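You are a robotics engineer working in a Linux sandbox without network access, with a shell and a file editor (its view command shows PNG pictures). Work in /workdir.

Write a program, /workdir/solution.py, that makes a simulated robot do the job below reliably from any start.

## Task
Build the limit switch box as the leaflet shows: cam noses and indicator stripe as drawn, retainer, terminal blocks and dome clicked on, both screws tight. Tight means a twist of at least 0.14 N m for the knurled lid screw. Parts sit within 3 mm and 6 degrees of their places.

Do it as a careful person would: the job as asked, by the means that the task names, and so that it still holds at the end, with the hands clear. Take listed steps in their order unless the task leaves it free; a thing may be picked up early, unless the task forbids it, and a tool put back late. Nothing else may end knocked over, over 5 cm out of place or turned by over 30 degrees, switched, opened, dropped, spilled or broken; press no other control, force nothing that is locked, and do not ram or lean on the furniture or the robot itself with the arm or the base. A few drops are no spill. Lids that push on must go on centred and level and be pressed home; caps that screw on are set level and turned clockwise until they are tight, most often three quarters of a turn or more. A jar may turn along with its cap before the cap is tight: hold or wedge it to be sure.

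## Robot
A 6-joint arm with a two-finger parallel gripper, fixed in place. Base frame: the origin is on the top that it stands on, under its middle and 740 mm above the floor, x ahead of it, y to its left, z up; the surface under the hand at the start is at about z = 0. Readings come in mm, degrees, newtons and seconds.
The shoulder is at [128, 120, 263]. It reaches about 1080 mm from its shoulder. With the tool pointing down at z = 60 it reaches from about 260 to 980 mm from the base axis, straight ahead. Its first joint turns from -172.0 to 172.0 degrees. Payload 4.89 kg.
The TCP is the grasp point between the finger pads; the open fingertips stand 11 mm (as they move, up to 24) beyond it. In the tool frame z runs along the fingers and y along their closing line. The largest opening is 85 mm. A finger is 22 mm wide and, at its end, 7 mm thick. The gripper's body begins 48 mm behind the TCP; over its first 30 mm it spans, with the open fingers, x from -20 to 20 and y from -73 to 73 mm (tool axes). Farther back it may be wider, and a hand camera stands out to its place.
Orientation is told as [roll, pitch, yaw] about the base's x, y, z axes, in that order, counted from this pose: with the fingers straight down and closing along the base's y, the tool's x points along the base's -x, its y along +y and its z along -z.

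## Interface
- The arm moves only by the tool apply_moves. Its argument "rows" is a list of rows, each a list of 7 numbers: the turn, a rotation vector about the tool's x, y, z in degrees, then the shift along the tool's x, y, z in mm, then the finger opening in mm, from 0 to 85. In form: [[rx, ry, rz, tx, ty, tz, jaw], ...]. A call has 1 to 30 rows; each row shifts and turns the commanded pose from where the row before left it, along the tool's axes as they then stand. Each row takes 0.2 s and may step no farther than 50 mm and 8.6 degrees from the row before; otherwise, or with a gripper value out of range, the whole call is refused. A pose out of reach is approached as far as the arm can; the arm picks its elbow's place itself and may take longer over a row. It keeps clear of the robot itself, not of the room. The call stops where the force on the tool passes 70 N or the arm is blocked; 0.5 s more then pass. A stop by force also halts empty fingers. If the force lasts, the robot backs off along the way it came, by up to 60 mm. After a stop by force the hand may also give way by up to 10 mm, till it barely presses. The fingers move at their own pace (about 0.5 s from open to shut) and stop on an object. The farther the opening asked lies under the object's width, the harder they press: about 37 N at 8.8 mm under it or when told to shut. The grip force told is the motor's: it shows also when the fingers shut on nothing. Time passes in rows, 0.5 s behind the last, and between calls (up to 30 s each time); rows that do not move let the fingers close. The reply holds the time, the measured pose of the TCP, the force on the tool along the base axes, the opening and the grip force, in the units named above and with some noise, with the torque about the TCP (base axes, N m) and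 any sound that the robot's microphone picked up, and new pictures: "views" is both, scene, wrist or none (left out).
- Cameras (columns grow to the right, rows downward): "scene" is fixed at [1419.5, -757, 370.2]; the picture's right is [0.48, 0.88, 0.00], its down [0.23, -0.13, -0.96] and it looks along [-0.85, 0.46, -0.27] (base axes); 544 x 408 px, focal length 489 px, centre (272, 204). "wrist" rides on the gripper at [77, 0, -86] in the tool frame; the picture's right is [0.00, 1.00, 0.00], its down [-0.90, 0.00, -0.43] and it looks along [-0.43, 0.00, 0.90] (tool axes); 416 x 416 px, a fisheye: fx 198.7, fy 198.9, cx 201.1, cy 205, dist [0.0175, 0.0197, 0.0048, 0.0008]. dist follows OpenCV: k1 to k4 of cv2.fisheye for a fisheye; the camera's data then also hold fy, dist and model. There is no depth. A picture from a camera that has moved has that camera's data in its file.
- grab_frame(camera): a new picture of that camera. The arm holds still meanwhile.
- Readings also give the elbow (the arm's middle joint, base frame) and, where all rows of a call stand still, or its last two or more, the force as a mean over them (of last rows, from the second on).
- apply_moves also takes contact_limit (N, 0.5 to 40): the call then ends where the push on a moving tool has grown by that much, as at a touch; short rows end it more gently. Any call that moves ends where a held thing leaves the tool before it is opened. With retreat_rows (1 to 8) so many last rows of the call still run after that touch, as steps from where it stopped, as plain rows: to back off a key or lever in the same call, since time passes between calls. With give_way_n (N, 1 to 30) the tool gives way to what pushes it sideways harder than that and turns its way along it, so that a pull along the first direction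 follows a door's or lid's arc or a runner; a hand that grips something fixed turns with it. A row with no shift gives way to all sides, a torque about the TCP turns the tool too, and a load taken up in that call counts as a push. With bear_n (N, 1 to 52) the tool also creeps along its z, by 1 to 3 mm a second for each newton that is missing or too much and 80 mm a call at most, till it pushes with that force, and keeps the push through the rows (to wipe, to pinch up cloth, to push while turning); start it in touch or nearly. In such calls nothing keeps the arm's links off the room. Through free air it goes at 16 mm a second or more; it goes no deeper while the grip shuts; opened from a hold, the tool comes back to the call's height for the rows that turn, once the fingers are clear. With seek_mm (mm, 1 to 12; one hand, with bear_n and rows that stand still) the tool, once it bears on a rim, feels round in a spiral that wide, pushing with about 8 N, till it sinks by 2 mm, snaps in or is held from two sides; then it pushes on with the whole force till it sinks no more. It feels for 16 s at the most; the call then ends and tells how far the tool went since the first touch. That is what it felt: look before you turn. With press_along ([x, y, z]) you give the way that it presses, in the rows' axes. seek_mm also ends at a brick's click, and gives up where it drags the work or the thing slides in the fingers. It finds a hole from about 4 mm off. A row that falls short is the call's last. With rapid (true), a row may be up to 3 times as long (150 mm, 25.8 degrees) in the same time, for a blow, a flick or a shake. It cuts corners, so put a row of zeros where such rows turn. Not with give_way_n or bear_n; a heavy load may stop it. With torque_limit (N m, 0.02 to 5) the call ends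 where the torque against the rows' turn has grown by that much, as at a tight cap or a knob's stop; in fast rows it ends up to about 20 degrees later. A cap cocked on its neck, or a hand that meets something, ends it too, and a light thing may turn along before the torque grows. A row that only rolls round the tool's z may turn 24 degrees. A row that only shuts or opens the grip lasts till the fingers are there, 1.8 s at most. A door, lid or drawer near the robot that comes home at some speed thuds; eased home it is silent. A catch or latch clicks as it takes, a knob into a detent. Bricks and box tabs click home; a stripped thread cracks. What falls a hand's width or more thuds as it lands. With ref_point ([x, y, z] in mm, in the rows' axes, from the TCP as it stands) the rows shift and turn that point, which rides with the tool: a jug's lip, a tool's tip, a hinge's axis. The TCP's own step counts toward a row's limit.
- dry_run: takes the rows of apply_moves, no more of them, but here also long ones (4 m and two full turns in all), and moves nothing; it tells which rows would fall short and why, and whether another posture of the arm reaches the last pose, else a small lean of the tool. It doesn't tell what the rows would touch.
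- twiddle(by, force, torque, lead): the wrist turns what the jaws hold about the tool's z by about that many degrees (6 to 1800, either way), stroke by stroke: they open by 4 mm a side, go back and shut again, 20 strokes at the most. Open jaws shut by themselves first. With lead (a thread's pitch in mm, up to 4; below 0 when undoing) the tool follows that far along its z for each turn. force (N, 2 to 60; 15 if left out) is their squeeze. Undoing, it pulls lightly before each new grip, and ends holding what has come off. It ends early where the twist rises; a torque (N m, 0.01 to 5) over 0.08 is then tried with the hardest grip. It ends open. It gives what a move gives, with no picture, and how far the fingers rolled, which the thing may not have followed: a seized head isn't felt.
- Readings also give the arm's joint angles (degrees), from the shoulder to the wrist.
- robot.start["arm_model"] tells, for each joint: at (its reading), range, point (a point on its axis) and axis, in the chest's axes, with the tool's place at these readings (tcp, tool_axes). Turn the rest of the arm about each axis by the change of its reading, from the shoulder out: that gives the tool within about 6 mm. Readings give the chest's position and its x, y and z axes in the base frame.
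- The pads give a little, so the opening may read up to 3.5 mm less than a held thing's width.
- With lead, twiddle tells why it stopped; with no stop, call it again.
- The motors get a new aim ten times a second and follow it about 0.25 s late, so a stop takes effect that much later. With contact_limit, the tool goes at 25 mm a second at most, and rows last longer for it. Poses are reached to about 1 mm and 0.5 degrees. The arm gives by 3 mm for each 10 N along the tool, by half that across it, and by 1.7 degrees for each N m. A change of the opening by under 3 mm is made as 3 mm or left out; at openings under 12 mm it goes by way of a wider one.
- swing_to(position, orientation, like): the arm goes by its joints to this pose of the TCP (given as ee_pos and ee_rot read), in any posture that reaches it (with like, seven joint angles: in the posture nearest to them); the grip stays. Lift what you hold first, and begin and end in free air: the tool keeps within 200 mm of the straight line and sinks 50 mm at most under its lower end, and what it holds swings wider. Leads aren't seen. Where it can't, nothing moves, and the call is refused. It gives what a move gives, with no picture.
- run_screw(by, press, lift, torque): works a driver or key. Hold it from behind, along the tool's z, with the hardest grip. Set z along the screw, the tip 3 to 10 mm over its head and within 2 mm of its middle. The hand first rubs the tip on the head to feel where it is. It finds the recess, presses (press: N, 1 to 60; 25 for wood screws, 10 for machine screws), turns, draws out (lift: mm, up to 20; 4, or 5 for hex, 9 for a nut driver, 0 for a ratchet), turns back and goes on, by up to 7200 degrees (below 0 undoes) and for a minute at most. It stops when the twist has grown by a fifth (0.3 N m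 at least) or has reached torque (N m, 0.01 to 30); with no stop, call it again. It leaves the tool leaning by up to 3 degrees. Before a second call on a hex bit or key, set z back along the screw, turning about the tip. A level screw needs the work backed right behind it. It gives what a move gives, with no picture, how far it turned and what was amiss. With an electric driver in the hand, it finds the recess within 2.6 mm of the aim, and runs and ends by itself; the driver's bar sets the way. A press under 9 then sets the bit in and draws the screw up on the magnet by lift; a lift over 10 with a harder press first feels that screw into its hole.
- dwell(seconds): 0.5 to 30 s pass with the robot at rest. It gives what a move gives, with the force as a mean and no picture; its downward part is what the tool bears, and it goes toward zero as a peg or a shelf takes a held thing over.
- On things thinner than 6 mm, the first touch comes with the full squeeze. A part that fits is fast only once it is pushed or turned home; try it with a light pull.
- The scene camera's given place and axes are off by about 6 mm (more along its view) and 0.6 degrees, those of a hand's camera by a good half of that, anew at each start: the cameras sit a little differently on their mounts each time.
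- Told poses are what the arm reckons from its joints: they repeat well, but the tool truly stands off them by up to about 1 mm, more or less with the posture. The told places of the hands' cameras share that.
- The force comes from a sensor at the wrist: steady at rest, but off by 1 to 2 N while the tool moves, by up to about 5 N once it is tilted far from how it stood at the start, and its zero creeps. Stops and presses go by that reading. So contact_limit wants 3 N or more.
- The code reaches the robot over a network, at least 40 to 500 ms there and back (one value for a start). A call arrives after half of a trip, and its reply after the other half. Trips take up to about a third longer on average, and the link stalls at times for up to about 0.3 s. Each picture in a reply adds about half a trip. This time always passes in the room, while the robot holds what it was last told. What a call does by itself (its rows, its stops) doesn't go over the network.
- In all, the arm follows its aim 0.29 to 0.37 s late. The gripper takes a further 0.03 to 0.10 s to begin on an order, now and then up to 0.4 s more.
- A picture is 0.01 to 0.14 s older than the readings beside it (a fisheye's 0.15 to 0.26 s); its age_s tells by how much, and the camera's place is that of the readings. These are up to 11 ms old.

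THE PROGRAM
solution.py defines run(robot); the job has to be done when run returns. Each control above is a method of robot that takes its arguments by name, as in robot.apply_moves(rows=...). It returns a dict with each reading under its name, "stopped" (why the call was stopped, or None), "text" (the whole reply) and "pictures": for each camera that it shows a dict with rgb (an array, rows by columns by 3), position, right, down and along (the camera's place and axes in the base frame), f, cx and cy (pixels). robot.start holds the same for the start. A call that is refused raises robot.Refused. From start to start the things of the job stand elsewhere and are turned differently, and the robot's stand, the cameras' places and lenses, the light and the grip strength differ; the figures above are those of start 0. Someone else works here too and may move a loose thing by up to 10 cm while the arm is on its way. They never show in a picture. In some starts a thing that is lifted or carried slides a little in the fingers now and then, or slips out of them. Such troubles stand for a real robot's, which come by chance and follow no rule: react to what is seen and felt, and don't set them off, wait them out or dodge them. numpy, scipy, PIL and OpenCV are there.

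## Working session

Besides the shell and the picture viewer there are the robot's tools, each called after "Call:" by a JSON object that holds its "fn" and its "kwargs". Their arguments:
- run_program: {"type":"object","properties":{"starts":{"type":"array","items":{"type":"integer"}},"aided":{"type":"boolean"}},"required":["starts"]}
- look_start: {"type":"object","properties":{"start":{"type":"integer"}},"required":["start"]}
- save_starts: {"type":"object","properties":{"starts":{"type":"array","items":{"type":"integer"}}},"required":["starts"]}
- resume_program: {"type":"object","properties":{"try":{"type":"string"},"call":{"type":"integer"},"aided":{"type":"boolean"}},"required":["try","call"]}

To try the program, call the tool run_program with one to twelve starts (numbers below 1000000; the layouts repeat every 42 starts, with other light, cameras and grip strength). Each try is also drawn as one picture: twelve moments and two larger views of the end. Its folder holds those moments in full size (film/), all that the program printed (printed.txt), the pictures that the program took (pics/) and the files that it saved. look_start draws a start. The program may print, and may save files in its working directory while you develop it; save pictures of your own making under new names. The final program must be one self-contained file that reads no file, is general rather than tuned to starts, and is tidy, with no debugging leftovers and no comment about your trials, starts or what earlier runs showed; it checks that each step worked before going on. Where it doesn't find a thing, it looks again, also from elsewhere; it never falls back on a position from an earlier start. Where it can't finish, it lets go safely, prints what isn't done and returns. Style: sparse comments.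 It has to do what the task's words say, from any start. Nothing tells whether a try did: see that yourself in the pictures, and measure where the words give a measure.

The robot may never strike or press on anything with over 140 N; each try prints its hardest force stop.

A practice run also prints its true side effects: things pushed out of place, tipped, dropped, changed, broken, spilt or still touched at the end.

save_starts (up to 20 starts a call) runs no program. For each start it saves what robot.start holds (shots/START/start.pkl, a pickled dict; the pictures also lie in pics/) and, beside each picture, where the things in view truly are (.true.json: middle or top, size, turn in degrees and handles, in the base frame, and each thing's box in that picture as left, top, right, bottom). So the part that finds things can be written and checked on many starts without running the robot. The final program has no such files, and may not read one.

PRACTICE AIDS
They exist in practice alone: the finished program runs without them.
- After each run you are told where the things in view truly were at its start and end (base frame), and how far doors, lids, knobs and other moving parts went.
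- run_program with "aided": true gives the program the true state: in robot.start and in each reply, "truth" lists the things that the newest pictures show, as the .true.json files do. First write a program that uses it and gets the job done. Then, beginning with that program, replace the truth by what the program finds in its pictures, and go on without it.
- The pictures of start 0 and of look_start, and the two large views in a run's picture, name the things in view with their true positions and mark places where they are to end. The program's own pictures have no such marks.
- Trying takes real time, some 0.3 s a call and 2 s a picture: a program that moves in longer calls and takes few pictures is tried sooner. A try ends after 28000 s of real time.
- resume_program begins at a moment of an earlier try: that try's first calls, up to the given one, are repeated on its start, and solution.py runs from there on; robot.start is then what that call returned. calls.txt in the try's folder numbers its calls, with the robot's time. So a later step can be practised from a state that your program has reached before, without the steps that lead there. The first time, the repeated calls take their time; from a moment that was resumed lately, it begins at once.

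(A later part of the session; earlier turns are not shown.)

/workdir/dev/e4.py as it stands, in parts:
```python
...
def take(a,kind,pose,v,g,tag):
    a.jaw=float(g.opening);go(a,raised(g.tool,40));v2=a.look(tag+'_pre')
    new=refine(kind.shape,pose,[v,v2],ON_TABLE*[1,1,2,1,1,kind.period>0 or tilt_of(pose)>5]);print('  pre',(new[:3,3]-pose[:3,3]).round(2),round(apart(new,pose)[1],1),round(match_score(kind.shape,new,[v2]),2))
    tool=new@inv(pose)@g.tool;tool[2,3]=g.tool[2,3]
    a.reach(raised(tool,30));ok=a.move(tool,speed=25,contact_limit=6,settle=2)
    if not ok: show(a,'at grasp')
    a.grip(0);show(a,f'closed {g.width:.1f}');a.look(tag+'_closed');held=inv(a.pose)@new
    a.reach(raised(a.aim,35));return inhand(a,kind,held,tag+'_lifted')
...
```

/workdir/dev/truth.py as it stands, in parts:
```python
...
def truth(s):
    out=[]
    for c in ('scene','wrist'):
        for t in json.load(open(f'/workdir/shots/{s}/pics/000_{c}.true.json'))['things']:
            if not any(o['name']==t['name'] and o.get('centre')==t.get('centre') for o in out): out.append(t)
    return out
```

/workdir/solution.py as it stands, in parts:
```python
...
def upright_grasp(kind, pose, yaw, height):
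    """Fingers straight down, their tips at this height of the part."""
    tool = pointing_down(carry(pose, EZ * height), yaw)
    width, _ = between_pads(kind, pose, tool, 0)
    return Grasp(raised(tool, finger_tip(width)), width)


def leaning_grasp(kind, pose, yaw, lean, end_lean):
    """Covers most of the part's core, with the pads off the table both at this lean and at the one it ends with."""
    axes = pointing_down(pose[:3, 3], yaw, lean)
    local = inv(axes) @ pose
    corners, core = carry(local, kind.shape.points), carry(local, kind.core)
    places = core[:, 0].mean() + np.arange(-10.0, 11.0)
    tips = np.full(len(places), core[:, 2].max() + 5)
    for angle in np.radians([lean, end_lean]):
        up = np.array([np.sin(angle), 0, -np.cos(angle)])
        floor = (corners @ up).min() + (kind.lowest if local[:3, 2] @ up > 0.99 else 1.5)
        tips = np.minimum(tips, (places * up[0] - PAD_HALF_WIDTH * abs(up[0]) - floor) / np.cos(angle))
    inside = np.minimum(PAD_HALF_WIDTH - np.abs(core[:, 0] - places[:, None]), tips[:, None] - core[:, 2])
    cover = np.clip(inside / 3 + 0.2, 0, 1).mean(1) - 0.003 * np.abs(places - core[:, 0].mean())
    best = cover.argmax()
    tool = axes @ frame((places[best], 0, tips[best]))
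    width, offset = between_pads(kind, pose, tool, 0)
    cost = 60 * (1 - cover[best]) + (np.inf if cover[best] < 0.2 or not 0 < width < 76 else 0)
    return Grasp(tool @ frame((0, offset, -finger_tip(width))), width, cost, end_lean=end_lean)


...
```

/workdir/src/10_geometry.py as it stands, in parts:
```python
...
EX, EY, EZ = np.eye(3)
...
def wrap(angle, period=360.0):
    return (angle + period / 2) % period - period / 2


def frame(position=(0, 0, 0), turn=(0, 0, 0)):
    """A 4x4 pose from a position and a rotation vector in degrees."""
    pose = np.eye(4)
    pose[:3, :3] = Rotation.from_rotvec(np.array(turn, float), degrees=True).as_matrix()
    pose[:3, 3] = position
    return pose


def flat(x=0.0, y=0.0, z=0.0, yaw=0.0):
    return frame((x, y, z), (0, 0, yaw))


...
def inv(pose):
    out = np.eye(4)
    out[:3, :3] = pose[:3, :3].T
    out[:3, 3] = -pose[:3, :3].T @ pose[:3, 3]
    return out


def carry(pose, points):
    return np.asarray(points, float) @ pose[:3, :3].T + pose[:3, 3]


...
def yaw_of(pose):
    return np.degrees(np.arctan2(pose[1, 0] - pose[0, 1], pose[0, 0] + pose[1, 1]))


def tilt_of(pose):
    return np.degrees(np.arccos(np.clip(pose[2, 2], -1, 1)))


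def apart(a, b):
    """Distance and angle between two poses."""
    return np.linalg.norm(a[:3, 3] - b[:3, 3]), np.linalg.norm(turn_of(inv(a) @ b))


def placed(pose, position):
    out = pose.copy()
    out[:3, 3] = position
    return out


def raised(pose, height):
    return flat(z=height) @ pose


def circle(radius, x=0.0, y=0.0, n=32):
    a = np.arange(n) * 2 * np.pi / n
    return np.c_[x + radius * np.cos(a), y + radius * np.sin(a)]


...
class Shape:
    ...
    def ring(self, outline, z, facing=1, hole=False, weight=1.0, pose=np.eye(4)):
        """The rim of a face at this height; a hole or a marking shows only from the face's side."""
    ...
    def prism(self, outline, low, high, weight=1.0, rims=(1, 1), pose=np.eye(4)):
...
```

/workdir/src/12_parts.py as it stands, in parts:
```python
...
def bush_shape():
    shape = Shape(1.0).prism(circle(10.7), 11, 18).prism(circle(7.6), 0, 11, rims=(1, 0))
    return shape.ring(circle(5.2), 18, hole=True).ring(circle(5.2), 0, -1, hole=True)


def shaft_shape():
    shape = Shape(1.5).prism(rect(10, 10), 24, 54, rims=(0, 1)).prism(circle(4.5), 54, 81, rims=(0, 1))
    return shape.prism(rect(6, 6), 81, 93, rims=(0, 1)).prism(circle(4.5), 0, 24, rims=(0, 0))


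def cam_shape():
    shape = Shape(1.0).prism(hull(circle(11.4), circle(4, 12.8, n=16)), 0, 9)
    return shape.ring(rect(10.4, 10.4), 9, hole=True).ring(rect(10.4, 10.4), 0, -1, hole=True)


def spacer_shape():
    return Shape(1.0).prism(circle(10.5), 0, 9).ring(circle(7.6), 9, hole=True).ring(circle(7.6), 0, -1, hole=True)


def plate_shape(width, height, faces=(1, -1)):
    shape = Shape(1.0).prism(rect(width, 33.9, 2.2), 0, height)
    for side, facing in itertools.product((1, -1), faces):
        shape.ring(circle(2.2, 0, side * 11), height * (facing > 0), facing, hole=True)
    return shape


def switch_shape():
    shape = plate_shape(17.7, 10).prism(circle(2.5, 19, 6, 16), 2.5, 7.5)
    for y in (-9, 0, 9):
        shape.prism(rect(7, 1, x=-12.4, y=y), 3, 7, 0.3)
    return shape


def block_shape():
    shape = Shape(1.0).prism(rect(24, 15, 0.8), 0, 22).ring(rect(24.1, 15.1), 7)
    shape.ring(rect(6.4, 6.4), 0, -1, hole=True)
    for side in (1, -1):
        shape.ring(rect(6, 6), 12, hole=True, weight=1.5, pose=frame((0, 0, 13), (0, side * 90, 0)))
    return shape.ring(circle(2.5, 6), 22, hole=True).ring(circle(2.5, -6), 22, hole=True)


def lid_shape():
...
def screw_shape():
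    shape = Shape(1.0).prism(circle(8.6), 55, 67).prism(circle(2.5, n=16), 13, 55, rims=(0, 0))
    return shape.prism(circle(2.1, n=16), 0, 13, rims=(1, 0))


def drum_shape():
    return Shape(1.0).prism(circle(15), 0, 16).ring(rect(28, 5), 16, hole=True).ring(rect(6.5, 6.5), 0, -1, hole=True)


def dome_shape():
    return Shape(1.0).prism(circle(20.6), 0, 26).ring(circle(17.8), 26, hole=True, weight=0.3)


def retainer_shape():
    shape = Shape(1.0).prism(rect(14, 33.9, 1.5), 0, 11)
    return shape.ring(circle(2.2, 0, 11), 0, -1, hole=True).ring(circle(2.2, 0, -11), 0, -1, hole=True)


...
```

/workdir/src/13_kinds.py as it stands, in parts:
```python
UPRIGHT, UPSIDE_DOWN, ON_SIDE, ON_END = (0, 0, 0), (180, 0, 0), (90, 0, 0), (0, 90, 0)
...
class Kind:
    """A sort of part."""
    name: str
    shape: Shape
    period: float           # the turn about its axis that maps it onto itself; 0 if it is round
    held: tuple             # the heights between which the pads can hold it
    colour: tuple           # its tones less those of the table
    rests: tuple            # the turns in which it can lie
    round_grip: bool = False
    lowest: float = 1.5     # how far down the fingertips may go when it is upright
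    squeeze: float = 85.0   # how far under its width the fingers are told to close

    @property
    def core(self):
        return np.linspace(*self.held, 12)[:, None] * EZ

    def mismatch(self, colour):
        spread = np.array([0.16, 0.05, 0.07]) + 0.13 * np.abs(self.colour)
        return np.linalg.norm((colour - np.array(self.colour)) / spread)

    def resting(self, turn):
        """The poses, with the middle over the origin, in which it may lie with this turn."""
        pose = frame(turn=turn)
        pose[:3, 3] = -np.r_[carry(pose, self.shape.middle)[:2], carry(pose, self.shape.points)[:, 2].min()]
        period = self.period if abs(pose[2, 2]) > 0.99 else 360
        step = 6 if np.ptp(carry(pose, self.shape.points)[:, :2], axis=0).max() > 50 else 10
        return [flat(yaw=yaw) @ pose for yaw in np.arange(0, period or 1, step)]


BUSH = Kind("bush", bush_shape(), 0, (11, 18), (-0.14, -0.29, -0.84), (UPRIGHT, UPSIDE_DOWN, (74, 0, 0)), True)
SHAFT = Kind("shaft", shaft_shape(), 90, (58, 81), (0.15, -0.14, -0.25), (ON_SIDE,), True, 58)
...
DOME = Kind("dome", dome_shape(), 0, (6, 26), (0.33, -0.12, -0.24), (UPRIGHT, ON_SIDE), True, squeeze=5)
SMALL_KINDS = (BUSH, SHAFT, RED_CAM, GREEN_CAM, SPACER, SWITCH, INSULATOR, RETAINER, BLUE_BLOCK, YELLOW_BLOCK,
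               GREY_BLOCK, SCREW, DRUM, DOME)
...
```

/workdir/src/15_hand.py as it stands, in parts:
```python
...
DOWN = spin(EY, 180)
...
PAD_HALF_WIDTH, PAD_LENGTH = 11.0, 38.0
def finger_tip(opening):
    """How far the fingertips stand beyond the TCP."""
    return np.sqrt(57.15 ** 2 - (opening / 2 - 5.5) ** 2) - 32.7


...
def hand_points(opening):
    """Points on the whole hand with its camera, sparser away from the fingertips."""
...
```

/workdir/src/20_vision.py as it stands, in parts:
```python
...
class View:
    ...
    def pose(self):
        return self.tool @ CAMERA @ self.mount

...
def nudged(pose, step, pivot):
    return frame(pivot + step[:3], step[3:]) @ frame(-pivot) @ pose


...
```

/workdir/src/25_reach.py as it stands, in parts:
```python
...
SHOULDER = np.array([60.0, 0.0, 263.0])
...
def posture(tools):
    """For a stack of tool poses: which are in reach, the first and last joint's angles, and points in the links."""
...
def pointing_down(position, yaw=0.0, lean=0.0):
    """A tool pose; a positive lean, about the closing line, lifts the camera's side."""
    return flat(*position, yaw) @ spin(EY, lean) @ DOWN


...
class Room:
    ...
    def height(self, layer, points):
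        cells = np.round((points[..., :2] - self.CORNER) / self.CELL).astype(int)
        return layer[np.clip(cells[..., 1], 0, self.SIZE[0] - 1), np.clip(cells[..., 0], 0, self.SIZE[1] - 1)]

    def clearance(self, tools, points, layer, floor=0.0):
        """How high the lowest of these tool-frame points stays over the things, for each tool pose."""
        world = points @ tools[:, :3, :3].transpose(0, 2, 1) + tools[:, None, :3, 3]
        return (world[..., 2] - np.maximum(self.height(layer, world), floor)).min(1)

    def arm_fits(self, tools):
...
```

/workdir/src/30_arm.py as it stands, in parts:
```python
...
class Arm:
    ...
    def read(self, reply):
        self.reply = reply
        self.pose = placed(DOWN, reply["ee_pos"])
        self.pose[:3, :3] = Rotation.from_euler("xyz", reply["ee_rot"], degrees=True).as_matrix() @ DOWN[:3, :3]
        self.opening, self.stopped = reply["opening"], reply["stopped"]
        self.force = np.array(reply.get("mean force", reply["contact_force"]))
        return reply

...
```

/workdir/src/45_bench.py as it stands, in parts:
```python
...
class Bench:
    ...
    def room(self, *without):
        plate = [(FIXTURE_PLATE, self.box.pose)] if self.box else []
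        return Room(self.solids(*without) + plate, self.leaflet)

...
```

```bash
cd /workdir; for f in dev/devarm.py dev/e4.py dev/e5.py dev/e6.py dev/lib.py dev/truth.py dev/vis.py dev/t_stock.py; do echo "--- $f"; cat $f; done; cat shots/6/pics/000_scene.true.json | head -c 2500
```

```text
--- dev/devarm.py
import pickle
LOG=[]
_look=Arm.look
class _Spy:
    def __init__(self,robot): self.r=robot
    def grab_frame(self,**k):
        self.d=self.r.grab_frame(**k);return self.d
def _logged(self,tag=''):
    real=self.robot;self.robot=spy=_Spy(real)
    try: v=_look(self)
    finally: self.robot=real
    LOG.append(dict(tag=tag or TAG[0],pic=spy.d['pictures']['wrist'],tool=v.tool.copy(),opening=self.opening,truth=spy.d.get('truth'),t=self.reply['time_s'],mount=self.mount.copy()))
    v.index=len(LOG)-1
    return v
TAG=['']
Arm.look=_logged
def save(): pickle.dump(LOG,open('log.pkl','wb'))
def show(a,tag=''):
    r=a.reply;extra=[l for l in r['text'].split('\n') if not l.startswith(('time_s','ee_','contact_f','mean f','torque:','opening','grasp_f','joint','elbow','chest'))]
    print(f"{tag:12s} t={r['time_s']} p={r['ee_pos']} r={r['ee_rot']} F={a.force.round(1).tolist()} T={r['torque']} o={r['opening']} g={r['grasp_force']}",' | '.join(extra).replace("the force on the tool changed by as much as was asked; the commanded pose now lies on the row's line, as far along as the tool got",'touch'))
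--- dev/e4.py
def side_pose(c,yaw,kind):
    P=flat(*c[:2],0,yaw)
    return P
def T(a,name,k=0):
    return [t for t in TRUTH if t['name']==name][k]
TRUTH=[{'name':'microswitch','centre':[98,-365,5],'yaw':-173},{'name':'microswitch','centre':[324,-511,5],'yaw':128},{'name':'ins','centre':[636,-542,4],'yaw':41},{'name':'ret','centre':[187,-265,6],'yaw':36}]
H=flat(549.5+.7,-319.75-.63,0,0.03)
LEAF=H@flat(-75,228,0,-1.6)
def room(extra=()):
    return Room([(HOUSING,H),(SHAFT.shape,H@flat(z=11.5)),(STAND,H@flat(165,115)),*extra],LEAF@flat(30))
LIDP=flat(343,-321,0,-25)
R=room([(LID.shape,LIDP)])
def go(a,goal,load=None):
    pts=hand_points(round(a.jaw))
    if load is not None: pts=np.vstack([pts,carry(load[1],load[0].shape.skin[::7])])
    path=R.route(a.aim,goal,pts)
    if path is None: print('NO ROUTE',goal[:3,3]);raise SystemExit
    if not a.reach(*path): show(a,'route stop')
def see(a,kind,guesses,tag,radius=8):
    c=carry(guesses[0],kind.shape.middle);best=[]
    for yaw in range(0,360,15):
        for lean in (0,-15,15,-30,30):
            t=pointing_down(c,yaw,lean)@frame((-55,0,-62-c[2]));tt=np.array([t])
            if R.arm_fits(tt)[0] and R.clearance(tt,hand_points(85),R.roomy,28)[0]>8: best.append((abs(lean)*5+apart(a.aim,t)[1],t))
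    a.jaw=85.;go(a,min(best,key=lambda b:b[0])[1]);v=a.look(tag)
    pose,s=locate(kind.shape,guesses,[v],radius);print('see',tag,pose[:3,3].round(1),round(yaw_of(pose),1),round(s,2));return pose,v
def take(a,kind,pose,v,g,tag):
    a.jaw=float(g.opening);go(a,raised(g.tool,40));v2=a.look(tag+'_pre')
    new=refine(kind.shape,pose,[v,v2],ON_TABLE*[1,1,2,1,1,kind.period>0 or tilt_of(pose)>5]);print('  pre',(new[:3,3]-pose[:3,3]).round(2),round(apart(new,pose)[1],1),round(match_score(kind.shape,new,[v2]),2))
    tool=new@inv(pose)@g.tool;tool[2,3]=g.tool[2,3]
    a.reach(raised(tool,30));ok=a.move(tool,speed=25,contact_limit=6,settle=2)
    if not ok: show(a,'at grasp')
    a.grip(0);show(a,f'closed {g.width:.1f}');a.look(tag+'_closed');held=inv(a.pose)@new
    a.reach(raised(a.aim,35));return inhand(a,kind,held,tag+'_lifted')
def inhand(a,kind,held,tag):
    v=a.look(tag);p=refine(kind.shape,v.tool@held,[v],np.array([1,1,.1,.1,.1,2]),axes=v.tool[:3,:3]);h=inv(v.tool)@p
    print('  held',tag,h[:3,3].round(2),'d',(h[:3,3]-held[:3,3]).round(2),turn_of(h@inv(held)).round(1),round(match_score(kind.shape,p,[v]),2));return h
def fit_grasp(a,kind,pose,seat,hands,height):
    out=[]
    for hand in hands:
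        for k in np.arange(0,360,kind.period or 15):
            g=upright_grasp(kind,pose,yaw_of(pose)+hand-yaw_of(inv(H)@seat)+k,height);g.seat=seat@flat(yaw=-k)
            end=g.seat@inv(pose)@g.tool
            if fits_in(R,g) and R.arm_fits(np.array([end]))[0]: out.append((g.cost+.1*apart(a.aim,g.tool)[1]+.1*apart(end,g.tool)[1],g))
    return min(out,key=lambda o:o[0])[1] if out else None
def put(a,kind,held,seat,entry,tag,press=8,release=6):
    goal=seat@inv(held);go(a,raised(goal,entry+5),(kind,held));held=inhand(a,kind,held,tag+'_hover');goal=seat@inv(held)
    a.reach(raised(goal,entry+3));print('  err',(a.pose[:3,3]-goal[:3,3]).round(2))
    a.move(raised(goal,-3),speed=15,contact_limit=5);gap=lambda:a.pose[2,3]-goal[2,3];show(a,f'down {gap():.1f}')
    along=[float(x) for x in -a.pose[2,:3]]
    if gap()>5: a.send([STILL]*3,bear_n=10,seek_mm=3,press_along=along);a.lose_aim();show(a,f'seek {gap():.1f}')
    for f in np.atleast_1d(press):
        a.send([STILL]*8,bear_n=float(f),press_along=along);show(a,f'bear {gap():.1f}')
        if 'click' in a.reply['text']: break
    a.send([STILL]*5,bear_n=2,press_along=along);a.lose_aim();show(a,f'eased {gap():.1f}')
    a.look(tag+'_seated');a.grip(a.opening+release);show(a,'open');up=raised(a.aim,entry+25);a.move(up,speed=100,settle=3);print('  up err',(a.pose[:3,3]-up[:3,3]).round(1));a.look(tag+'_after')
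def whole(a,kind,guess,seat,hands,height,entry,tag,**k):
    pose,v=see(a,kind,guess,tag);g=fit_grasp(a,kind,pose,seat,hands,height);held=take(a,kind,pose,v,g,tag);put(a,kind,held,g.seat,entry,tag,**k)
--- dev/e5.py
import pickle
def dry(a,*path):
    rows=[];at=a.aim
    for g in path:
        d=inv(at)@g;rows.append([*map(float,turn_of(d)),*map(float,d[:3,3]),40.]);at=g
    try: return a.robot.dry_run(rows=rows)['text']
    except a.robot.Refused as e: return 'REFUSED '+str(e)
def tool_at(b,r,z,lean,yaw):
    p=around_base(b,r,z);side=np.cross(EZ,unit((p-SHOULDER)*[1,1,0]))
    return placed(spin(side,lean)@pointing_down((0,0,0),b+yaw),p)
def run(robot):
    a=Arm(robot);out=[]
    for b in (-90,-65,-40,0,35):
      for lean in (0,15,30,45):
        for yaw in (0,-110,70):
          for z in (25,120):
            if z==120 and (lean or yaw): continue
            radii=np.arange(380,125,-10.)
            P=[tool_at(b,r,z,lean,yaw) for r in radii];s=sweep(a.aim,raised(P[0],100));n=len(s)
            path=[s[n//3],s[2*n//3],s[-1],*P];t=dry(a,*path);out.append((b,lean,yaw,z,path,t))
    pickle.dump(out,open('dry.pkl','wb'))
--- dev/e6.py
def run(robot):
  try:
    a=Arm(robot);b=Bench(a);TAG[0]='around';V=b.look_around();print('leaflet',len(V),b.leaflet[:2,3].round(),round(yaw_of(b.leaflet)),round(match_score(LEAFLET,b.leaflet,V),2))
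    TAG[0]='survey';V=b.find_fixtures(V);print('box',len(V),b.box.pose[:2,3].round(),round(yaw_of(b.box.pose)),(inv(b.box.pose)@b.stand.pose)[:2,3].round())
    V=b.survey(places_within(b.box.pose,1080,680),V);b.take_stock(V);print('stock',len(V),len(b.things),a.reply['time_s'])
    pickle.dump(dict(leaflet=b.leaflet,box=b.box.pose,stand=b.stand.pose),open('state.pkl','wb'))
    TAG[0]='calib';b.calibrate();print('mount',a.mount[:3,3].round(1),turn_of(a.mount).round(2),b.box.pose[:3,3].round(1),round(yaw_of(b.box.pose),1))
    TAG[0]='leaf';R=b.room()
    for x in (-100,100):
        P=carry(b.leaflet@BOARD,(x,140,0));C=[]
        for yaw in (-90,-60,-120,90,60,120):
          for lean in range(-45,50,15):
            for d in (150,190):
              t=pointing_down(P,yaw_of(b.leaflet)+yaw,lean)@frame((-30,0,86-d));eye=(t@CAMERA)[:3,3];tt=t[None]
              if R.arm_fits(tt)[0] and R.clearance(tt,hand_points(85),R.roomy,45)[0]>10: C.append((-unit(eye-P)@(b.leaflet@BOARD)[:3,2]+d/600,t))
        for _,t in sorted(C,key=lambda c:c[0])[:3]:
            if b.view_from(t,R): break
  except Stuck as e: print('STUCK',e)
  finally: save()
--- dev/lib.py
import glob,pickle,sys,json,time
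sys.path.insert(0,'/workdir/dev')
from vis import mont,grid,plane
for _f in sorted(glob.glob('/workdir/src/*.py')): exec(compile(open(_f).read(),_f,'exec'))
def mk(l,mount):
    if 'tool' in l: T=l['tool']
    else:
        p=l['pic'];T=frame(p['position']);T[:3,:3]=Rotation.from_matrix(np.column_stack([p[k] for k in ('right','down','along')])).as_matrix();T=frame([.7,-.63,0])@T@inv(CAMERA)
    v=View(l['pic'],T,l['opening'],mount);v.tag=l['tag'];return v
def crop(v,P,half,n=400):
    c=v.project(np.array([P],float))[0];s=n/(2*half)
    M=np.array([[s,0,n/2-s*c[0]],[0,s,n/2-s*c[1]]])
    return cv2.warpAffine(v.rgb.astype(np.uint8),M,(n,n),flags=cv2.INTER_CUBIC),M
def draw(v,items,P=None,mm=None,n=400,seek=False):
    P=items[0][1][:3,3] if P is None else np.array(P,float)
    mm=mm or 1.35*np.abs(items[0][0].points).max()+4
    im,M=crop(v,P,min(208,mm*200/np.linalg.norm(P-v.eye)),n)
    for it in items:
        _,px,nr,w=v.contour(it[0],it[1],it[2] if len(it)>2 else ())
        for p in px@M[:,:2].T+M[:,2]: cv2.circle(im,(int(p[0]*8),int(p[1]*8)),8,(255,0,255),-1,cv2.LINE_AA,3)
    return im
np.set_printoptions(suppress=True,precision=2,linewidth=170)
--- dev/truth.py
import json,numpy as np,glob,os
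def truth(s):
    out=[]
    for c in ('scene','wrist'):
        for t in json.load(open(f'/workdir/shots/{s}/pics/000_{c}.true.json'))['things']:
            if not any(o['name']==t['name'] and o.get('centre')==t.get('centre') for o in out): out.append(t)
    return out
--- dev/vis.py
import pickle,numpy as np,cv2
from PIL import Image
def mont(ims,cols,path,labels=None):
    h=max(i.shape[0] for i in ims);w=max(i.shape[1] for i in ims);rows=(len(ims)+cols-1)//cols
    M=np.zeros((rows*h,cols*w,3),np.uint8)
    for k,i in enumerate(ims):
        i=np.ascontiguousarray(i).copy()
        if i.ndim==2: i=np.dstack([i]*3)
        i=np.clip(i,0,255).astype(np.uint8)
        if labels: cv2.putText(i,str(labels[k]),(3,14),0,0.45,(255,255,0),1)
        M[(k//cols)*h:(k//cols)*h+i.shape[0],(k%cols)*w:(k%cols)*w+i.shape[1]]=i
    Image.fromarray(M).save(path,quality=92) if path.endswith('jpg') else Image.fromarray(M).save(path)
def proj(c,P):
    Q=(np.asarray(P,float)-c['position'])@np.array([c['right'],c['down'],c['along']]).T
    if c.get('model')=='fisheye':
        r=np.hypot(Q[...,0],Q[...,1]);t=np.arctan2(r,Q[...,2]);k=c['dist'];t2=t*t
        td=t*(1+t2*(k[0]+t2*(k[1]+t2*(k[2]+t2*k[3]))))/np.maximum(r,1e-9)
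        return np.stack([c['cx']+c['f']*td*Q[...,0],c['cy']+c['fy']*td*Q[...,1]],-1)
    return np.stack([c['cx']+c['f']*Q[...,0]/Q[...,2],c['cy']+c['f']*Q[...,1]/Q[...,2]],-1)
def plane(c,o,ex,ey,w,h,s,interp=cv2.INTER_CUBIC):
    X,Y=np.meshgrid((np.arange(int(w*s))+.5)/s-w/2,(np.arange(int(h*s))+.5)/s-h/2)
    P=np.array(o)+X[...,None]*np.array(ex)+Y[...,None]*np.array(ey)
    m=proj(c,P).astype(np.float32)
    return cv2.remap(c['rgb'],m[...,0],m[...,1],interp)
def look(c,P,w,n):
    P=np.array(P,float);d=P-c['position'];d/=np.linalg.norm(d);ex=np.cross(c['down'],d);ex/=np.linalg.norm(ex);ey=np.cross(d,ex)
    return plane(c,P,ex,-ey if False else ey,w,w,n/w)
def grid(im,w,h,s,step=10,col=(255,60,60)):
    im=im.copy();o=im.copy()
    for v in np.arange(-(w//2//step)*step,w/2,step):
        x=int(round((v+w/2)*s-.5));cv2.line(o,(x,0),(x,im.shape[0]),col,1);cv2.putText(im,str(int(v)),(x+1,im.shape[0]-3),0,.35,(255,255,0),1)
    for v in np.arange(-(h//2//step)*step,h/2,step):
        y=int(round((h/2-v)*s-.5));cv2.line(o,(0,y),(im.shape[1],y),col,1);cv2.putText(im,str(int(v)),(1,y-1),0,.35,(255,255,0),1)
    return cv2.addWeighted(im,.72,o,.28,0)
--- dev/t_stock.py
exec(open('/workdir/dev/lib.py').read())
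from truth import truth
ims=[];out=[];lab=[]
for r in sys.argv[1:]:
    s=int(r.split('start')[1])%42
    L=pickle.load(open(f'runs/{r}/log.pkl','rb'));S=pickle.load(open(f'runs/{r}/state.pkl','rb'));M=np.eye(4);A=[mk(l,M) for l in L];V=[v for v in A if v.tag in('around','survey')]
    T=truth(s);sh=[t for t in T if t['name']=='cam shaft'][0];H0=flat(*sh['centre'][:2],0,sh['yaw'])@flat(-165,-115)
    C=[v for v in A if v.tag=='calib'];t=time.time();H=calibrate(HOUSING,S['box'],C);print(s,(inv(H0)@H)[:3,3],M[:3,3],round(match_score(HOUSING,H,C),2),round(time.time()-t,1))
    b=Bench(None);b.latest=V[0];b.tint=table_tint([v for v in V if v.tag=='around']);b.leaflet=refine(LEAFLET,S['leaflet'],V,ON_TABLE,reaches=(5,3,2))
    st=refine(LOADED_STAND,S['stand'],V,ON_TABLE);b.things=[Thing(HOUSING,H,fixed=True),Thing(STAND,st,fixed=True),Thing(SHAFT.shape,st@SHAFT_IN_STAND,SHAFT)]
    b.take_stock(V);left=[t for t in T if t['name'] not in('cam shaft',)];extra=[]
    for th in b.things[3:]:
        m=th.middle[:2];t=min(left,key=lambda t:np.linalg.norm(t['centre'][:2]-m)) if left else None
        if t and np.linalg.norm(t['centre'][:2]-m)<22:
            left.remove(t)
            if th.colour is not None: out.append((t['name'],th.colour,np.ptp(th.shape.points,axis=0)[:2]))
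        else: extra.append((m.round().tolist(),np.round(th.colour,2).tolist() if th.colour is not None else None,np.ptp(th.shape.points,axis=0)[:2].round().tolist()))
    print('  missed',[(t['name'],t['centre']) for t in left]);print('  extra',extra)
    im,seen=from_above(V,[contrast(v,b.tint,b.large_solids()) for v in V],b.large_solids())
    g=np.dstack([im[...,3]*255]*3);g[seen<.15]+=[60,0,0];g=np.clip(g,0,255).astype(np.uint8)
    for th in b.things[3:]: cv2.polylines(g,[np.round((hull(carry(th.pose,th.shape.points)[:,:2])-GROUND[0,0,:2])/2.5).astype(np.int32)],True,(0,255,0))
    A_=(H0@flat(-560,340))[:2];Mx=np.c_[A_[:,0],-A_[:,1],(A_[:,3]-GROUND[0,0,:2])/2.5]
    ims.append(cv2.warpAffine(g,Mx,(448,272),flags=cv2.WARP_INVERSE_MAP|cv2.INTER_LINEAR));lab.append(s)
mont(ims,3,'v/a.jpg',lab)
for n in sorted({o[0] for o in out}):
    c=np.array([o[1] for o in out if o[0]==n]);print(f'{n:22s}',c.mean(0),c.std(0),len(c))
{"time_s": 0.0, "things": [{"name": "shaft bush", "centre": [868.0, -92.0, 9.0], "size": [21.0, 21.0, 18.0], "yaw": 165.0, "tilt": 0, "foot_top_z": [0.0, 18.0], "box": [267, 182, 275, 190]}, {"name": "cam shaft", "centre": [715.0, -205.0, 51.0], "size": [10.0, 10.0, 93.0], "yaw": 0.0, "tilt": 0, "foot_top_z": [4.0, 97.0], "box": [275, 171, 281, 201]}, {"name": "red cam", "centre": [705.0, -422.0, 5.0], "size": [28.0, 23.0, 9.0], "yaw": -99.0, "tilt": 0, "foot_top_z": [0.0, 9.0], "box": [357, 223, 370, 231]}, {"name": "cam spacer", "centre": [641.0, -145.0, 5.0], "size": [21.0, 21.0, 9.0], "yaw": 9.0, "tilt": 0, "foot_top_z": [0.0, 9.0], "box": [235, 211, 245, 218]}, {"name": "green cam", "centre": [728.0, -369.0, 5.0], "size": [23.0, 28.0, 9.0], "yaw": -161.0, "tilt": 0, "foot_top_z": [0.0, 9.0], "box": [338, 216, 351, 223]}, {"name": "microswitch", "centre":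 [98.0, -365.0, 5.0], "size": [38.0, 34.0, 10.0], "yaw": -173.0, "tilt": 0, "foot_top_z": [0.0, 10.0], "box": [119, 357, 150, 380]}, {"name": "microswitch", "centre": [324.0, -511.0, 5.0], "size": [38.0, 34.0, 10.0], "yaw": 128.0, "tilt": 0, "foot_top_z": [0.0, 10.0], "box": [310, 308, 337, 327]}, {"name": "switch insulator", "centre": [636.0, -542.0, 4.0], "size": [18.0, 34.0, 8.0], "yaw": 41.0, "tilt": 0, "foot_top_z": [0.0, 8.0], "box": [400, 245, 420, 253]}, {"name": "switch box lid", "centre": [343.0, -321.0, 30.0], "size": [159.0, 88.0, 59.0], "yaw": -25.0, "tilt": 0, "foot_top_z": [0.0, 59.0], "box": [177, 244, 269, 306]}, {"name": "indicator drum", "centre": [915.0, -131.0, 8.0], "size": [30.0, 30.0, 16.0], "yaw": 1.0, "tilt": 0, "foot_top_z": [0.0, 16.0], "box": [287, 180, 298, 188]}, {"name": "switch retainer", "centre": [187.0, -265.0, 6.0], "size": [14.0, 34.0, 11.0], "yaw": 36.0, "tilt": 0, "foot_top_z": [0.0, 11.0], "box": [116, 309, 141, 321]}, {"name": "grey terminal block", "centre": [782.0, -406.0, 8.0], "size": [24.0, 15.0, 22.0], "yaw": 6.0, "tilt": 90, "foot_top_z": [0.0, 15.0], "box": [363, 209, 376, 219]}, {"name": "blue terminal block", "centre": [685.0, -307.0, 8.0], "size": [24.0, 15.0, 22.0], "yaw": 110.0, "tilt": 90, "foot_top_z": [0.0, 15.0], "box": [306, 214, 317, 220]}, {"name": "yellow terminal block", "centre": [932.0, -302.0, 8.0], "size": [24.0, 15.0, 22.0], "yaw": -114.0, "tilt": 90, "foot_top_z": [0.0, 15.0], "box": [347, 187, 359, 196]}, {"name": "knurled lid screw", "centre": [827.0, -260.0, 6.0], "size": [17.0, 17.0, 67.0], "yaw": 3.0, "tilt": 84, "foot_top_z": [
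```

View /workdir/start0/pics/000_scene.png

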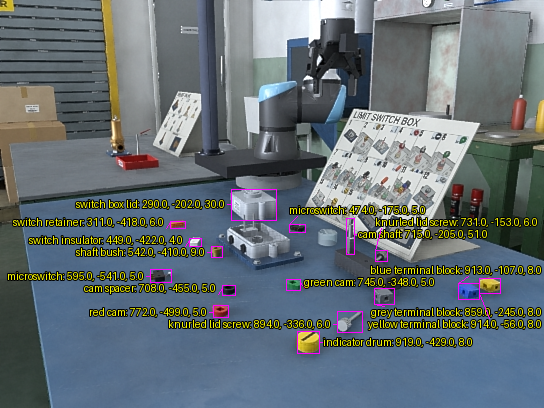

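```bash
cd /workdir; head -12 runs/016_start3/calls.txt; wc -l runs/016_start3/calls.txt; ls runs/016_start3 runs | head -60; python3 - <<'E'
exec(open('/workdir/dev/lib.py').read())
from truth import truth
import collections
R=collections.defaultdict(list)
for s in range(42):
    for t in truth(s):
        R[t['name']].append((round(np.hypot(t['centre'][0]-60,t['centre'][1])),s))
for n,l in R.items():
    l.sort();print(n,len(l),l[:4],l[-5:])
E
```

```text
1 1.4 s apply_moves
2 4.3 s apply_moves
3 4.4 s grab_frame
4 8.9 s apply_moves
5 9.0 s grab_frame
6 15.8 s apply_moves
7 17.2 s apply_moves
8 17.3 s grab_frame
9 21.4 s apply_moves
10 21.5 s grab_frame
11 26.0 s apply_moves
12 26.1 s grab_frame
49 runs/016_start3/calls.txt
runs:
002_start1
005_start0
006_start0
007_start6
008_start6
009_start6
010_start14
010_start16
011_start6
012_start6
013_start6
014_start6
015_start6
016_start13
016_start25
016_start3
016_start34
016_start41
016_start8

runs/016_start3:
calls.txt
film
film.png
log.pkl
pics
printed.txt
solution.py
state.pkl
shaft bush 42 [(479, 39), (515, 36), (523, 1), (542, 7)] [(878, 20), (882, 16), (901, 10), (916, 25), (925, 40)]
cam shaft 42 [(545, 11), (564, 22), (566, 30), (583, 21)] [(741, 25), (759, 13), (759, 24), (759, 38), (768, 16)]
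red cam 41 [(488, 39), (510, 34), (513, 20), (538, 16)] [(937, 14), (957, 4), (959, 7), (961, 24), (965, 32)]
cam spacer 42 [(466, 13), (503, 3), (530, 30), (537, 28)] [(903, 9), (912, 31), (921, 10), (924, 37), (951, 40)]
green cam 42 [(486, 7), (578, 3), (589, 1), (608, 25)] [(921, 17), (929, 34), (937, 36), (952, 37), (968, 19)]
microswitch 84 [(162, 16), (266, 39), (281, 12), (302, 26)] [(730, 14), (732, 17), (758, 19), (760, 37), (761, 0)]
switch insulator 41 [(159, 38), (251, 25), (297, 5), (304, 33)] [(641, 26), (644, 32), (645, 2), (739, 10), (791, 6)]
switch box lid 42 [(264, 25), (265, 18), (268, 35), (285, 28)] [(584, 7), (662, 15), (699, 32), (712, 34), (720, 29)]
indicator drum 42 [(428, 29), (464, 34), (599, 8), (616, 25)] [(917, 18), (928, 40), (960, 0), (965, 39), (996, 41)]
switch retainer 42 [(167, 21), (223, 13), (294, 6), (295, 14)] [(567, 26), (578, 17), (581, 4), (586, 39), (593, 34)]
grey terminal block 42 [(347, 21), (470, 4), (494, 36), (499, 35)] [(922, 8), (931, 30), (1013, 27), (1039, 40), (1045, 12)]
blue terminal block 42 [(448, 25), (453, 11), (473, 27), (475, 17)] [(890, 22), (895, 15), (897, 38), (922, 32), (931, 2)]
yellow terminal block 42 [(576, 5), (576, 38), (600, 30), (623, 32)] [(940, 37), (944, 28), (956, 13), (963, 2), (1010, 39)]
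knurled lid screw 84 [(364, 10), (387, 21), (388, 26), (400, 7)] [(961, 34), (962, 16), (968, 39), (974, 5), (987, 16)]
clear dome 2 [(516, 20), (543, 2)] [(516, 20), (543, 2)]
```

```bash
cd /workdir; python3 - <<'E'
import re
p='src/13_kinds.py';s=open(p).read()
s=s.replace('''    round_grip: bool = False
    lowest''','''    pinched: str = ""       # the axes along which the fingers may close; none are named if its sides are round
    lowest''')
a=s.index('BUSH = Kind');b=s.index('SMALL_KINDS =')
s=s[:a]+'''STEEL = (0.15, -0.14, -0.25)
BUSH = Kind("bush", bush_shape(), 0, (11, 18), (-0.14, -0.29, -0.84), (UPRIGHT, UPSIDE_DOWN, (74, 0, 0)))
SHAFT = Kind("shaft", shaft_shape(), 90, (58, 81), STEEL, (ON_SIDE,), lowest=58)
RED_CAM = Kind("red cam", cam_shape(), 360, (0, 9), (-0.3, -0.85, -0.98), (UPRIGHT, ON_SIDE), "yz")
GREEN_CAM = Kind("green cam", cam_shape(), 360, (0, 9), (-0.34, 0.44, -0.04), (UPRIGHT, ON_SIDE), "yz")
SPACER = Kind("spacer", spacer_shape(), 0, (0, 9), (-0.71, -0.1, -0.16), (UPRIGHT, ON_SIDE))
SWITCH = Kind("microswitch", switch_shape(), 360, (0, 10), (-0.52, -0.18, -0.3),
              (UPRIGHT, UPSIDE_DOWN, ON_SIDE, (-90, 0, 0)), "yz")
INSULATOR = Kind("insulator", plate_shape(18, 8), 180, (0, 8), (0.5, -0.18, -0.34), (UPRIGHT, ON_SIDE, ON_END), "xyz")
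RETAINER = Kind("retainer", retainer_shape(), 180, (0, 11), (0.06, -0.56, -0.98),
                (UPRIGHT, UPSIDE_DOWN, ON_SIDE, ON_END), "xyz")
BLUE_BLOCK, YELLOW_BLOCK, GREY_BLOCK = (
    Kind(f"{name} terminal block", block_shape(), 180, (6, 20), colour, (ON_SIDE, UPRIGHT, ON_END, UPSIDE_DOWN), "xyz")
    for name, colour in (("blue", (-0.12, 0.14, 0.5)), ("yellow", (0.16, -0.23, -1.02)),
                         ("grey", (0.03, -0.14, -0.24))))
LID = Kind("lid", lid_shape(), 360, (50, 59), (0.45, -0.16, -0.3), (UPRIGHT,), lowest=50.5)
SCREW = Kind("lid screw", screw_shape(), 0, (55, 67), STEEL, ((83.3, 0, 0), (93, 0, 0), (74, 0, 0)), lowest=53)
DRUM = Kind("indicator drum", drum_shape(), 180, (0, 16), (0.07, -0.23, -1.04), (UPRIGHT, UPSIDE_DOWN, ON_SIDE))
DOME = Kind("dome", dome_shape(), 0, (6, 25), (0.33, -0.12, -0.24), (UPRIGHT, ON_SIDE), squeeze=5)
'''+s[b:]
open(p,'w').write(s)
p='src/12_parts.py';s=open(p).read()
s=s.replace("prism(circle(20.6), 0, 26).ring(circle(17.8), 26,","prism(circle(20.6), 0, 25).ring(circle(17.8), 25,")
open(p,'w').write(s)
E
cat > src/50_grasp.py <<'E'


# ---------------------------------------------------------------- grasps

MOST_LEAN = 58.0


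@dataclasses.dataclass(eq=False)
class Grasp:
    """A pose of the hand on a part, and the pose that the part takes as the pads square it up."""
    tool: np.ndarray
    part: np.ndarray
    width: float
    cost: float = 0.0
    end_lean: float = 0.0
    opening: float = 0.0

    @property
    def held(self):
        return inv(self.tool) @ self.part


def between_pads(kind, pose, tool, tip=0.0):
    """From where to where, along the closing line, the part lies between pads that end at this depth."""
    skin = carry(inv(tool) @ pose, kind.shape.skin)
    across = skin[(np.abs(skin[:, 0]) < PAD_HALF_WIDTH + 0.5) & (skin[:, 2] < tip + 0.3), 1]
    return np.array([across.min(), across.max()]) if len(across) else np.zeros(2)


def upright_grasp(kind, pose, yaw, height):
    """Fingers straight down, their tips at this height of the part."""
    tool = pointing_down(carry(pose, EZ * height), yaw)
    width = np.ptp(between_pads(kind, pose, tool))
    return Grasp(raised(tool, finger_tip(width)), pose, width)


def leaning_grasp(kind, pose, yaw, lean, end_lean):
    """Covers most of the part's core, with the pads off the table both at this lean and at the one it ends with."""
    axes = pointing_down(pose[:3, 3], yaw, lean)
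    local = inv(axes) @ pose
    corners, core = carry(local, kind.shape.points), carry(local, kind.core)
    places = core[:, 0].mean() + np.arange(-10.0, 11.0)
    tips = np.full(len(places), core[:, 2].max() + 5)
    for angle in np.radians([lean, end_lean]):
        up = np.array([np.sin(angle), 0, -np.cos(angle)])
        floor = (corners @ up).min() + (kind.lowest if local[:3, 2] @ up > 0.99 else 1.5)
        tips = np.minimum(tips, (places * up[0] - PAD_HALF_WIDTH * abs(up[0]) - floor) / np.cos(angle))
    inside = np.minimum(PAD_HALF_WIDTH - np.abs(core[:, 0] - places[:, None]), tips[:, None] - core[:, 2])
    cover = np.clip(inside / 3 + 0.2, 0, 1).mean(1) - 0.003 * np.abs(places - core[:, 0].mean())
    best = cover.argmax()
    tool = axes @ frame((places[best], 0, tips[best]))
    sides = between_pads(kind, pose, tool)
    width = np.ptp(sides)
    cost = 60 * (1 - cover[best]) if cover[best] > 0.2 and 0 < width < 76 else np.inf
    return Grasp(tool @ frame((0, sides.mean(), -finger_tip(width))), pose, width, cost, end_lean)


def square_yaws(kind, pose):
    """The yaws of the hand at which the pads meet the part squarely."""
    if kind.pinched:
        lines = [pose[:3, "xyz".index(axis)] for axis in kind.pinched]
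    elif abs(pose[2, 2]) > 0.9:
        return np.arange(0, 360, 15)
    else:
        lines = [np.cross(pose[:3, 2], EZ)] + [pose[:3, 2]] * (kind not in (SCREW, SHAFT))
    return [np.degrees(np.arctan2(-x, y)) + flip for x, y, z in lines if abs(z) < 0.5 for flip in (0, 180)]


def leaning_grasps(kind, pose):
    """Grasps by which the part can be carried as it lies, and ones by which it can be turned toward upright."""
    middle = carry(pose, kind.core.mean(0))
    slants = (0,) if abs(pose[2, 2]) > 0.9 and not kind.pinched else (0, 12, -12, 25, -25, 38, -38)
    for square, slant in itertools.product(square_yaws(kind, pose), slants):
        yaw, squared = square + slant, nudged(pose, np.r_[0, 0, 0, 0, 0, slant], middle)
        x, y, z = pointing_down(middle, yaw)[:3, :3].T @ squared[:3, 2]
        needed = np.degrees(np.arctan2(x, -z))
        turns = [needed, needed - 360 * np.sign(needed)] if abs(y) < 0.25 and abs(needed) > 15 else []
        for lean, turn in itertools.product(np.arange(-56, 57, 8), [0, *turns]):
            end_lean = np.clip(lean + turn, -MOST_LEAN, MOST_LEAN)
            if turn and (abs(end_lean - lean) < min(abs(turn) - 10, 88) or abs(slant) > 25):
                continue
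            grasp = leaning_grasp(kind, squared, yaw, lean, end_lean)
            grasp.cost += 0.9 * abs(slant) + (lean ** 2 + end_lean ** 2) / 120 + 0.1 * max(0, -lean)
            if np.isfinite(grasp.cost):
                yield grasp


def fits_in(room, kind, pose, grasp):
    """Opens the grasp as wide as the neighbours let it and adds the cost of a tight spot; False if it has no room."""
    tools = np.array([grasp.tool, raised(grasp.tool, 20), raised(grasp.tool, 40)])
    if not room.arm_fits(tools).all():
        return False
    span = 2 * np.abs(between_pads(kind, pose, grasp.tool, finger_tip(grasp.width))).max()
    for extra, cost in ((14, 0), (9, 10), (5, 25)):
        grasp.opening = min(85, round(span + extra))
        points = np.vstack([hand_points(grasp.opening), hand_points(round(grasp.width))])
        body = points[points[:, 2] < -30]
        if room.clearance(tools[:1], points, room.tight) > 0.3 and room.clearance(tools[:1], body, room.tight) > 6:
            grasp.cost += cost + 15 * (room.clearance(tools[:1], points, room.roomy)[0] < 0)
            return True
    return False


def cheapest(grasps, possible):
    """The cheapest grasp that passes a check which may add to its cost."""
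    best = None
    for grasp in sorted(grasps, key=lambda grasp: grasp.cost):
        if best and grasp.cost >= best.cost:
            break
        if possible(grasp) and (not best or grasp.cost < best.cost):
            best = grasp
    return best


def seat_for(step, box, held, room):
    """The part's seat, turned within its symmetry so that the hand has room there; None if it has none."""
    seat, period = box @ step.seat, step.kind.period
    turns = wrap(np.array(step.hands) - yaw_of(step.seat @ inv(held) @ DOWN))
    if period:
        turns = (turns - wrap(turns, period))[np.abs(wrap(turns, period)) < 16]
    seats = np.array([seat @ flat(yaw=turn) for turn in turns]).reshape(-1, 4, 4)
    tools = seats @ inv(held)
    if not len(tools):
        return None
    free = room.arm_fits(tools) & room.arm_fits(flat(z=step.entry + 10) @ tools)
    costs = np.abs(posture(tools)[2]) + 1000 * (step.kind is SHAFT) * (np.abs(turns) > 1)
    if tilt_of(tools[0] @ DOWN) > 15:
        points = hand_points(30)
        spare = room.clearance(tools, points[points[:, 2] < -15], room.tight)
        free &= spare > 5
        costs -= 10 * np.minimum(spare, 25)
    return seats[np.where(free, costs, np.inf).argmin()] if free.any() else None


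def fitting_grasp(step, pose, box, room):
    """A grasp by which the part can be taken from where it lies and fitted without putting it down."""
    kind = step.kind
    if tilt_of(pose) < 10:
        yaws = square_yaws(kind, pose)
        grasps = [upright_grasp(kind, pose, yaw, step.tips) for yaw in yaws]
        for grasp, last in zip(grasps, posture(np.array([grasp.tool for grasp in grasps]))[2]):
            grasp.cost = 0.05 * abs(last)
    else:
        grasps = [grasp for grasp in (leaning_grasps(kind, pose) if kind is SCREW else ())
                  if -50 < grasp.end_lean < 0 and tilt_of(pointing_down(EZ, 0, grasp.end_lean) @ grasp.held) < 2]

    def possible(grasp):
        seat = seat_for(step, box, grasp.held, room)
        same_turn = seat is not None and (kind is not SHAFT or apart(seat, box @ step.seat)[1] < 1)
        return same_turn and fits_in(room, kind, pose, grasp)

    return cheapest(grasps, possible)


def staging_grasp(kind, pose, room):
    """A grasp by which the part can be put where, or turned so that, it is easier to take."""
    grasps = []
    for grasp in leaning_grasps(kind, pose):
        before, after = tilt_of(pose), tilt_of(pointing_down(EZ, 0, grasp.end_lean) @ grasp.held)
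        if kind in (SCREW, SHAFT):
            grasps += [grasp] * int(abs(after - before) < 1)
        else:
            grasp.cost += 2 * after if after < 15 else 150 + after
            grasps.append(grasp)
    return cheapest(grasps, lambda grasp: fits_in(room, kind, pose, grasp))


def free_spot(kind, grasp, room, places):
    """A pose of the hand that sets the part down at one of these places, well away from all else."""
    gaps = [room.height(cv2.distanceTransform((room.tight < level).astype(np.uint8), cv2.DIST_L2, 5), places) * room.CELL
            for level in (1, 32)]
    size = np.linalg.norm(kind.shape.points[:, :2] - kind.shape.middle[:2], axis=1).max()
    radius = np.linalg.norm((places - SHOULDER)[:, :2], axis=1)
    costs = (2 * np.maximum(0, 65 + size - gaps[0]) + np.maximum(0, 130 + size - gaps[1])
             + np.maximum(0, np.abs(radius - 600) - 130) + 0.1 * np.linalg.norm(places - grasp.part[:3, 3], axis=1))
    costs[gaps[0] < size + 22] = np.inf
    points = hand_points(grasp.opening)
    for place in places[np.argsort(costs)[:min(60, np.isfinite(costs).sum())]]:
        tools = []
        for yaw in range(0, 360, 20):
            tool = pointing_down((0, 0, 0), yaw, grasp.end_lean)
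            corners = carry(tool @ grasp.held, kind.shape.points)
            tools.append(placed(tool, place - np.r_[corners.mean(0)[:2], corners[:, 2].min()]))
        tools = np.array(tools)
        spare = room.clearance(tools, points[points[:, 2] < -30], room.roomy)
        free = room.arm_fits(tools) & room.arm_fits(flat(z=40) @ tools) & (spare > 8)
        if free.any():
            turns = np.abs(posture(tools)[2] - posture(grasp.tool[None])[2])
            return tools[np.where(free, turns - 10 * np.minimum(spare, 25), np.inf).argmin()]
    return None
E
cat > dev/t_plan.py <<'E'
exec(open('/workdir/dev/lib.py').read())
from truth import truth
LP=pickle.load(open('dev/leaflets.pkl','rb'))
print(type(LP),LP[0] if not isinstance(LP,dict) else LP[0])
for t in truth(6):
    if t['tilt']: print(t)
for t in truth(10):
    if t['tilt']: print(t)
E
python3 dev/t_plan.py
```

```text
<class 'dict'> (array([[  1.  ,   0.05,   0.  , 548.65],
       [ -0.05,   1.  ,   0.  , -82.77],
       [  0.  ,   0.  ,   1.  ,  -0.01],
       [  0.  ,   0.  ,   0.  ,   1.  ]]), np.float64(0.7395031237006133))
{'name': 'grey terminal block', 'centre': [782.0, -406.0, 8.0], 'size': [24.0, 15.0, 22.0], 'yaw': 6.0, 'tilt': 90, 'foot_top_z': [0.0, 15.0], 'box': [363, 209, 376, 219]}
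{'name': 'blue terminal block', 'centre': [685.0, -307.0, 8.0], 'size': [24.0, 15.0, 22.0], 'yaw': 110.0, 'tilt': 90, 'foot_top_z': [0.0, 15.0], 'box': [306, 214, 317, 220]}
{'name': 'yellow terminal block', 'centre': [932.0, -302.0, 8.0], 'size': [24.0, 15.0, 22.0], 'yaw': -114.0, 'tilt': 90, 'foot_top_z': [0.0, 15.0], 'box': [347, 187, 359, 196]}
{'name': 'knurled lid screw', 'centre': [827.0, -260.0, 6.0], 'size': [17.0, 17.0, 67.0], 'yaw': 3.0, 'tilt': 84, 'foot_top_z': [-6.0, 19.0], 'box': [312, 197, 326, 206]}
{'name': 'knurled lid screw', 'centre': [579.0, -153.0, 6.0], 'size': [17.0, 17.0, 67.0], 'yaw': -50.0, 'tilt': 84, 'foot_top_z': [-6.0, 19.0], 'box': [211, 217, 242, 226]}
{'name': 'grey terminal block', 'centre': [795.0, 243.0, 8.0], 'size': [24.0, 15.0, 22.0], 'yaw': 59.0, 'tilt': 90, 'foot_top_z': [0.0, 15.0], 'box': [317, 295, 336, 312]}
{'name': 'blue terminal block', 'centre': [843.0, 297.0, 8.0], 'size': [24.0, 15.0, 22.0], 'yaw': 38.0, 'tilt': 90, 'foot_top_z': [0.0, 15.0], 'box': [356, 310, 377, 330]}
{'name': 'yellow terminal block', 'centre': [767.0, 24.0, 8.0], 'size': [24.0, 15.0, 22.0], 'yaw': 30.0, 'tilt': 90, 'foot_top_z': [0.0, 15.0], 'box': [182, 292, 201, 309]}
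{'name': 'knurled lid screw', 'centre': [359.0, 207.0, 6.0], 'size': [17.0, 17.0, 67.0], 'yaw': 101.0, 'tilt': 84, 'foot_top_z': [-9.0, 21.0], 'box': [276, 191, 284, 204]}
{'name': 'knurled lid screw', 'centre': [698.0, 159.0, 11.0], 'size': [17.0, 17.0, 67.0], 'yaw': -124.0, 'tilt': 94, 'foot_top_z': [0.0, 22.0], 'box': [252, 264, 287, 278]}
```

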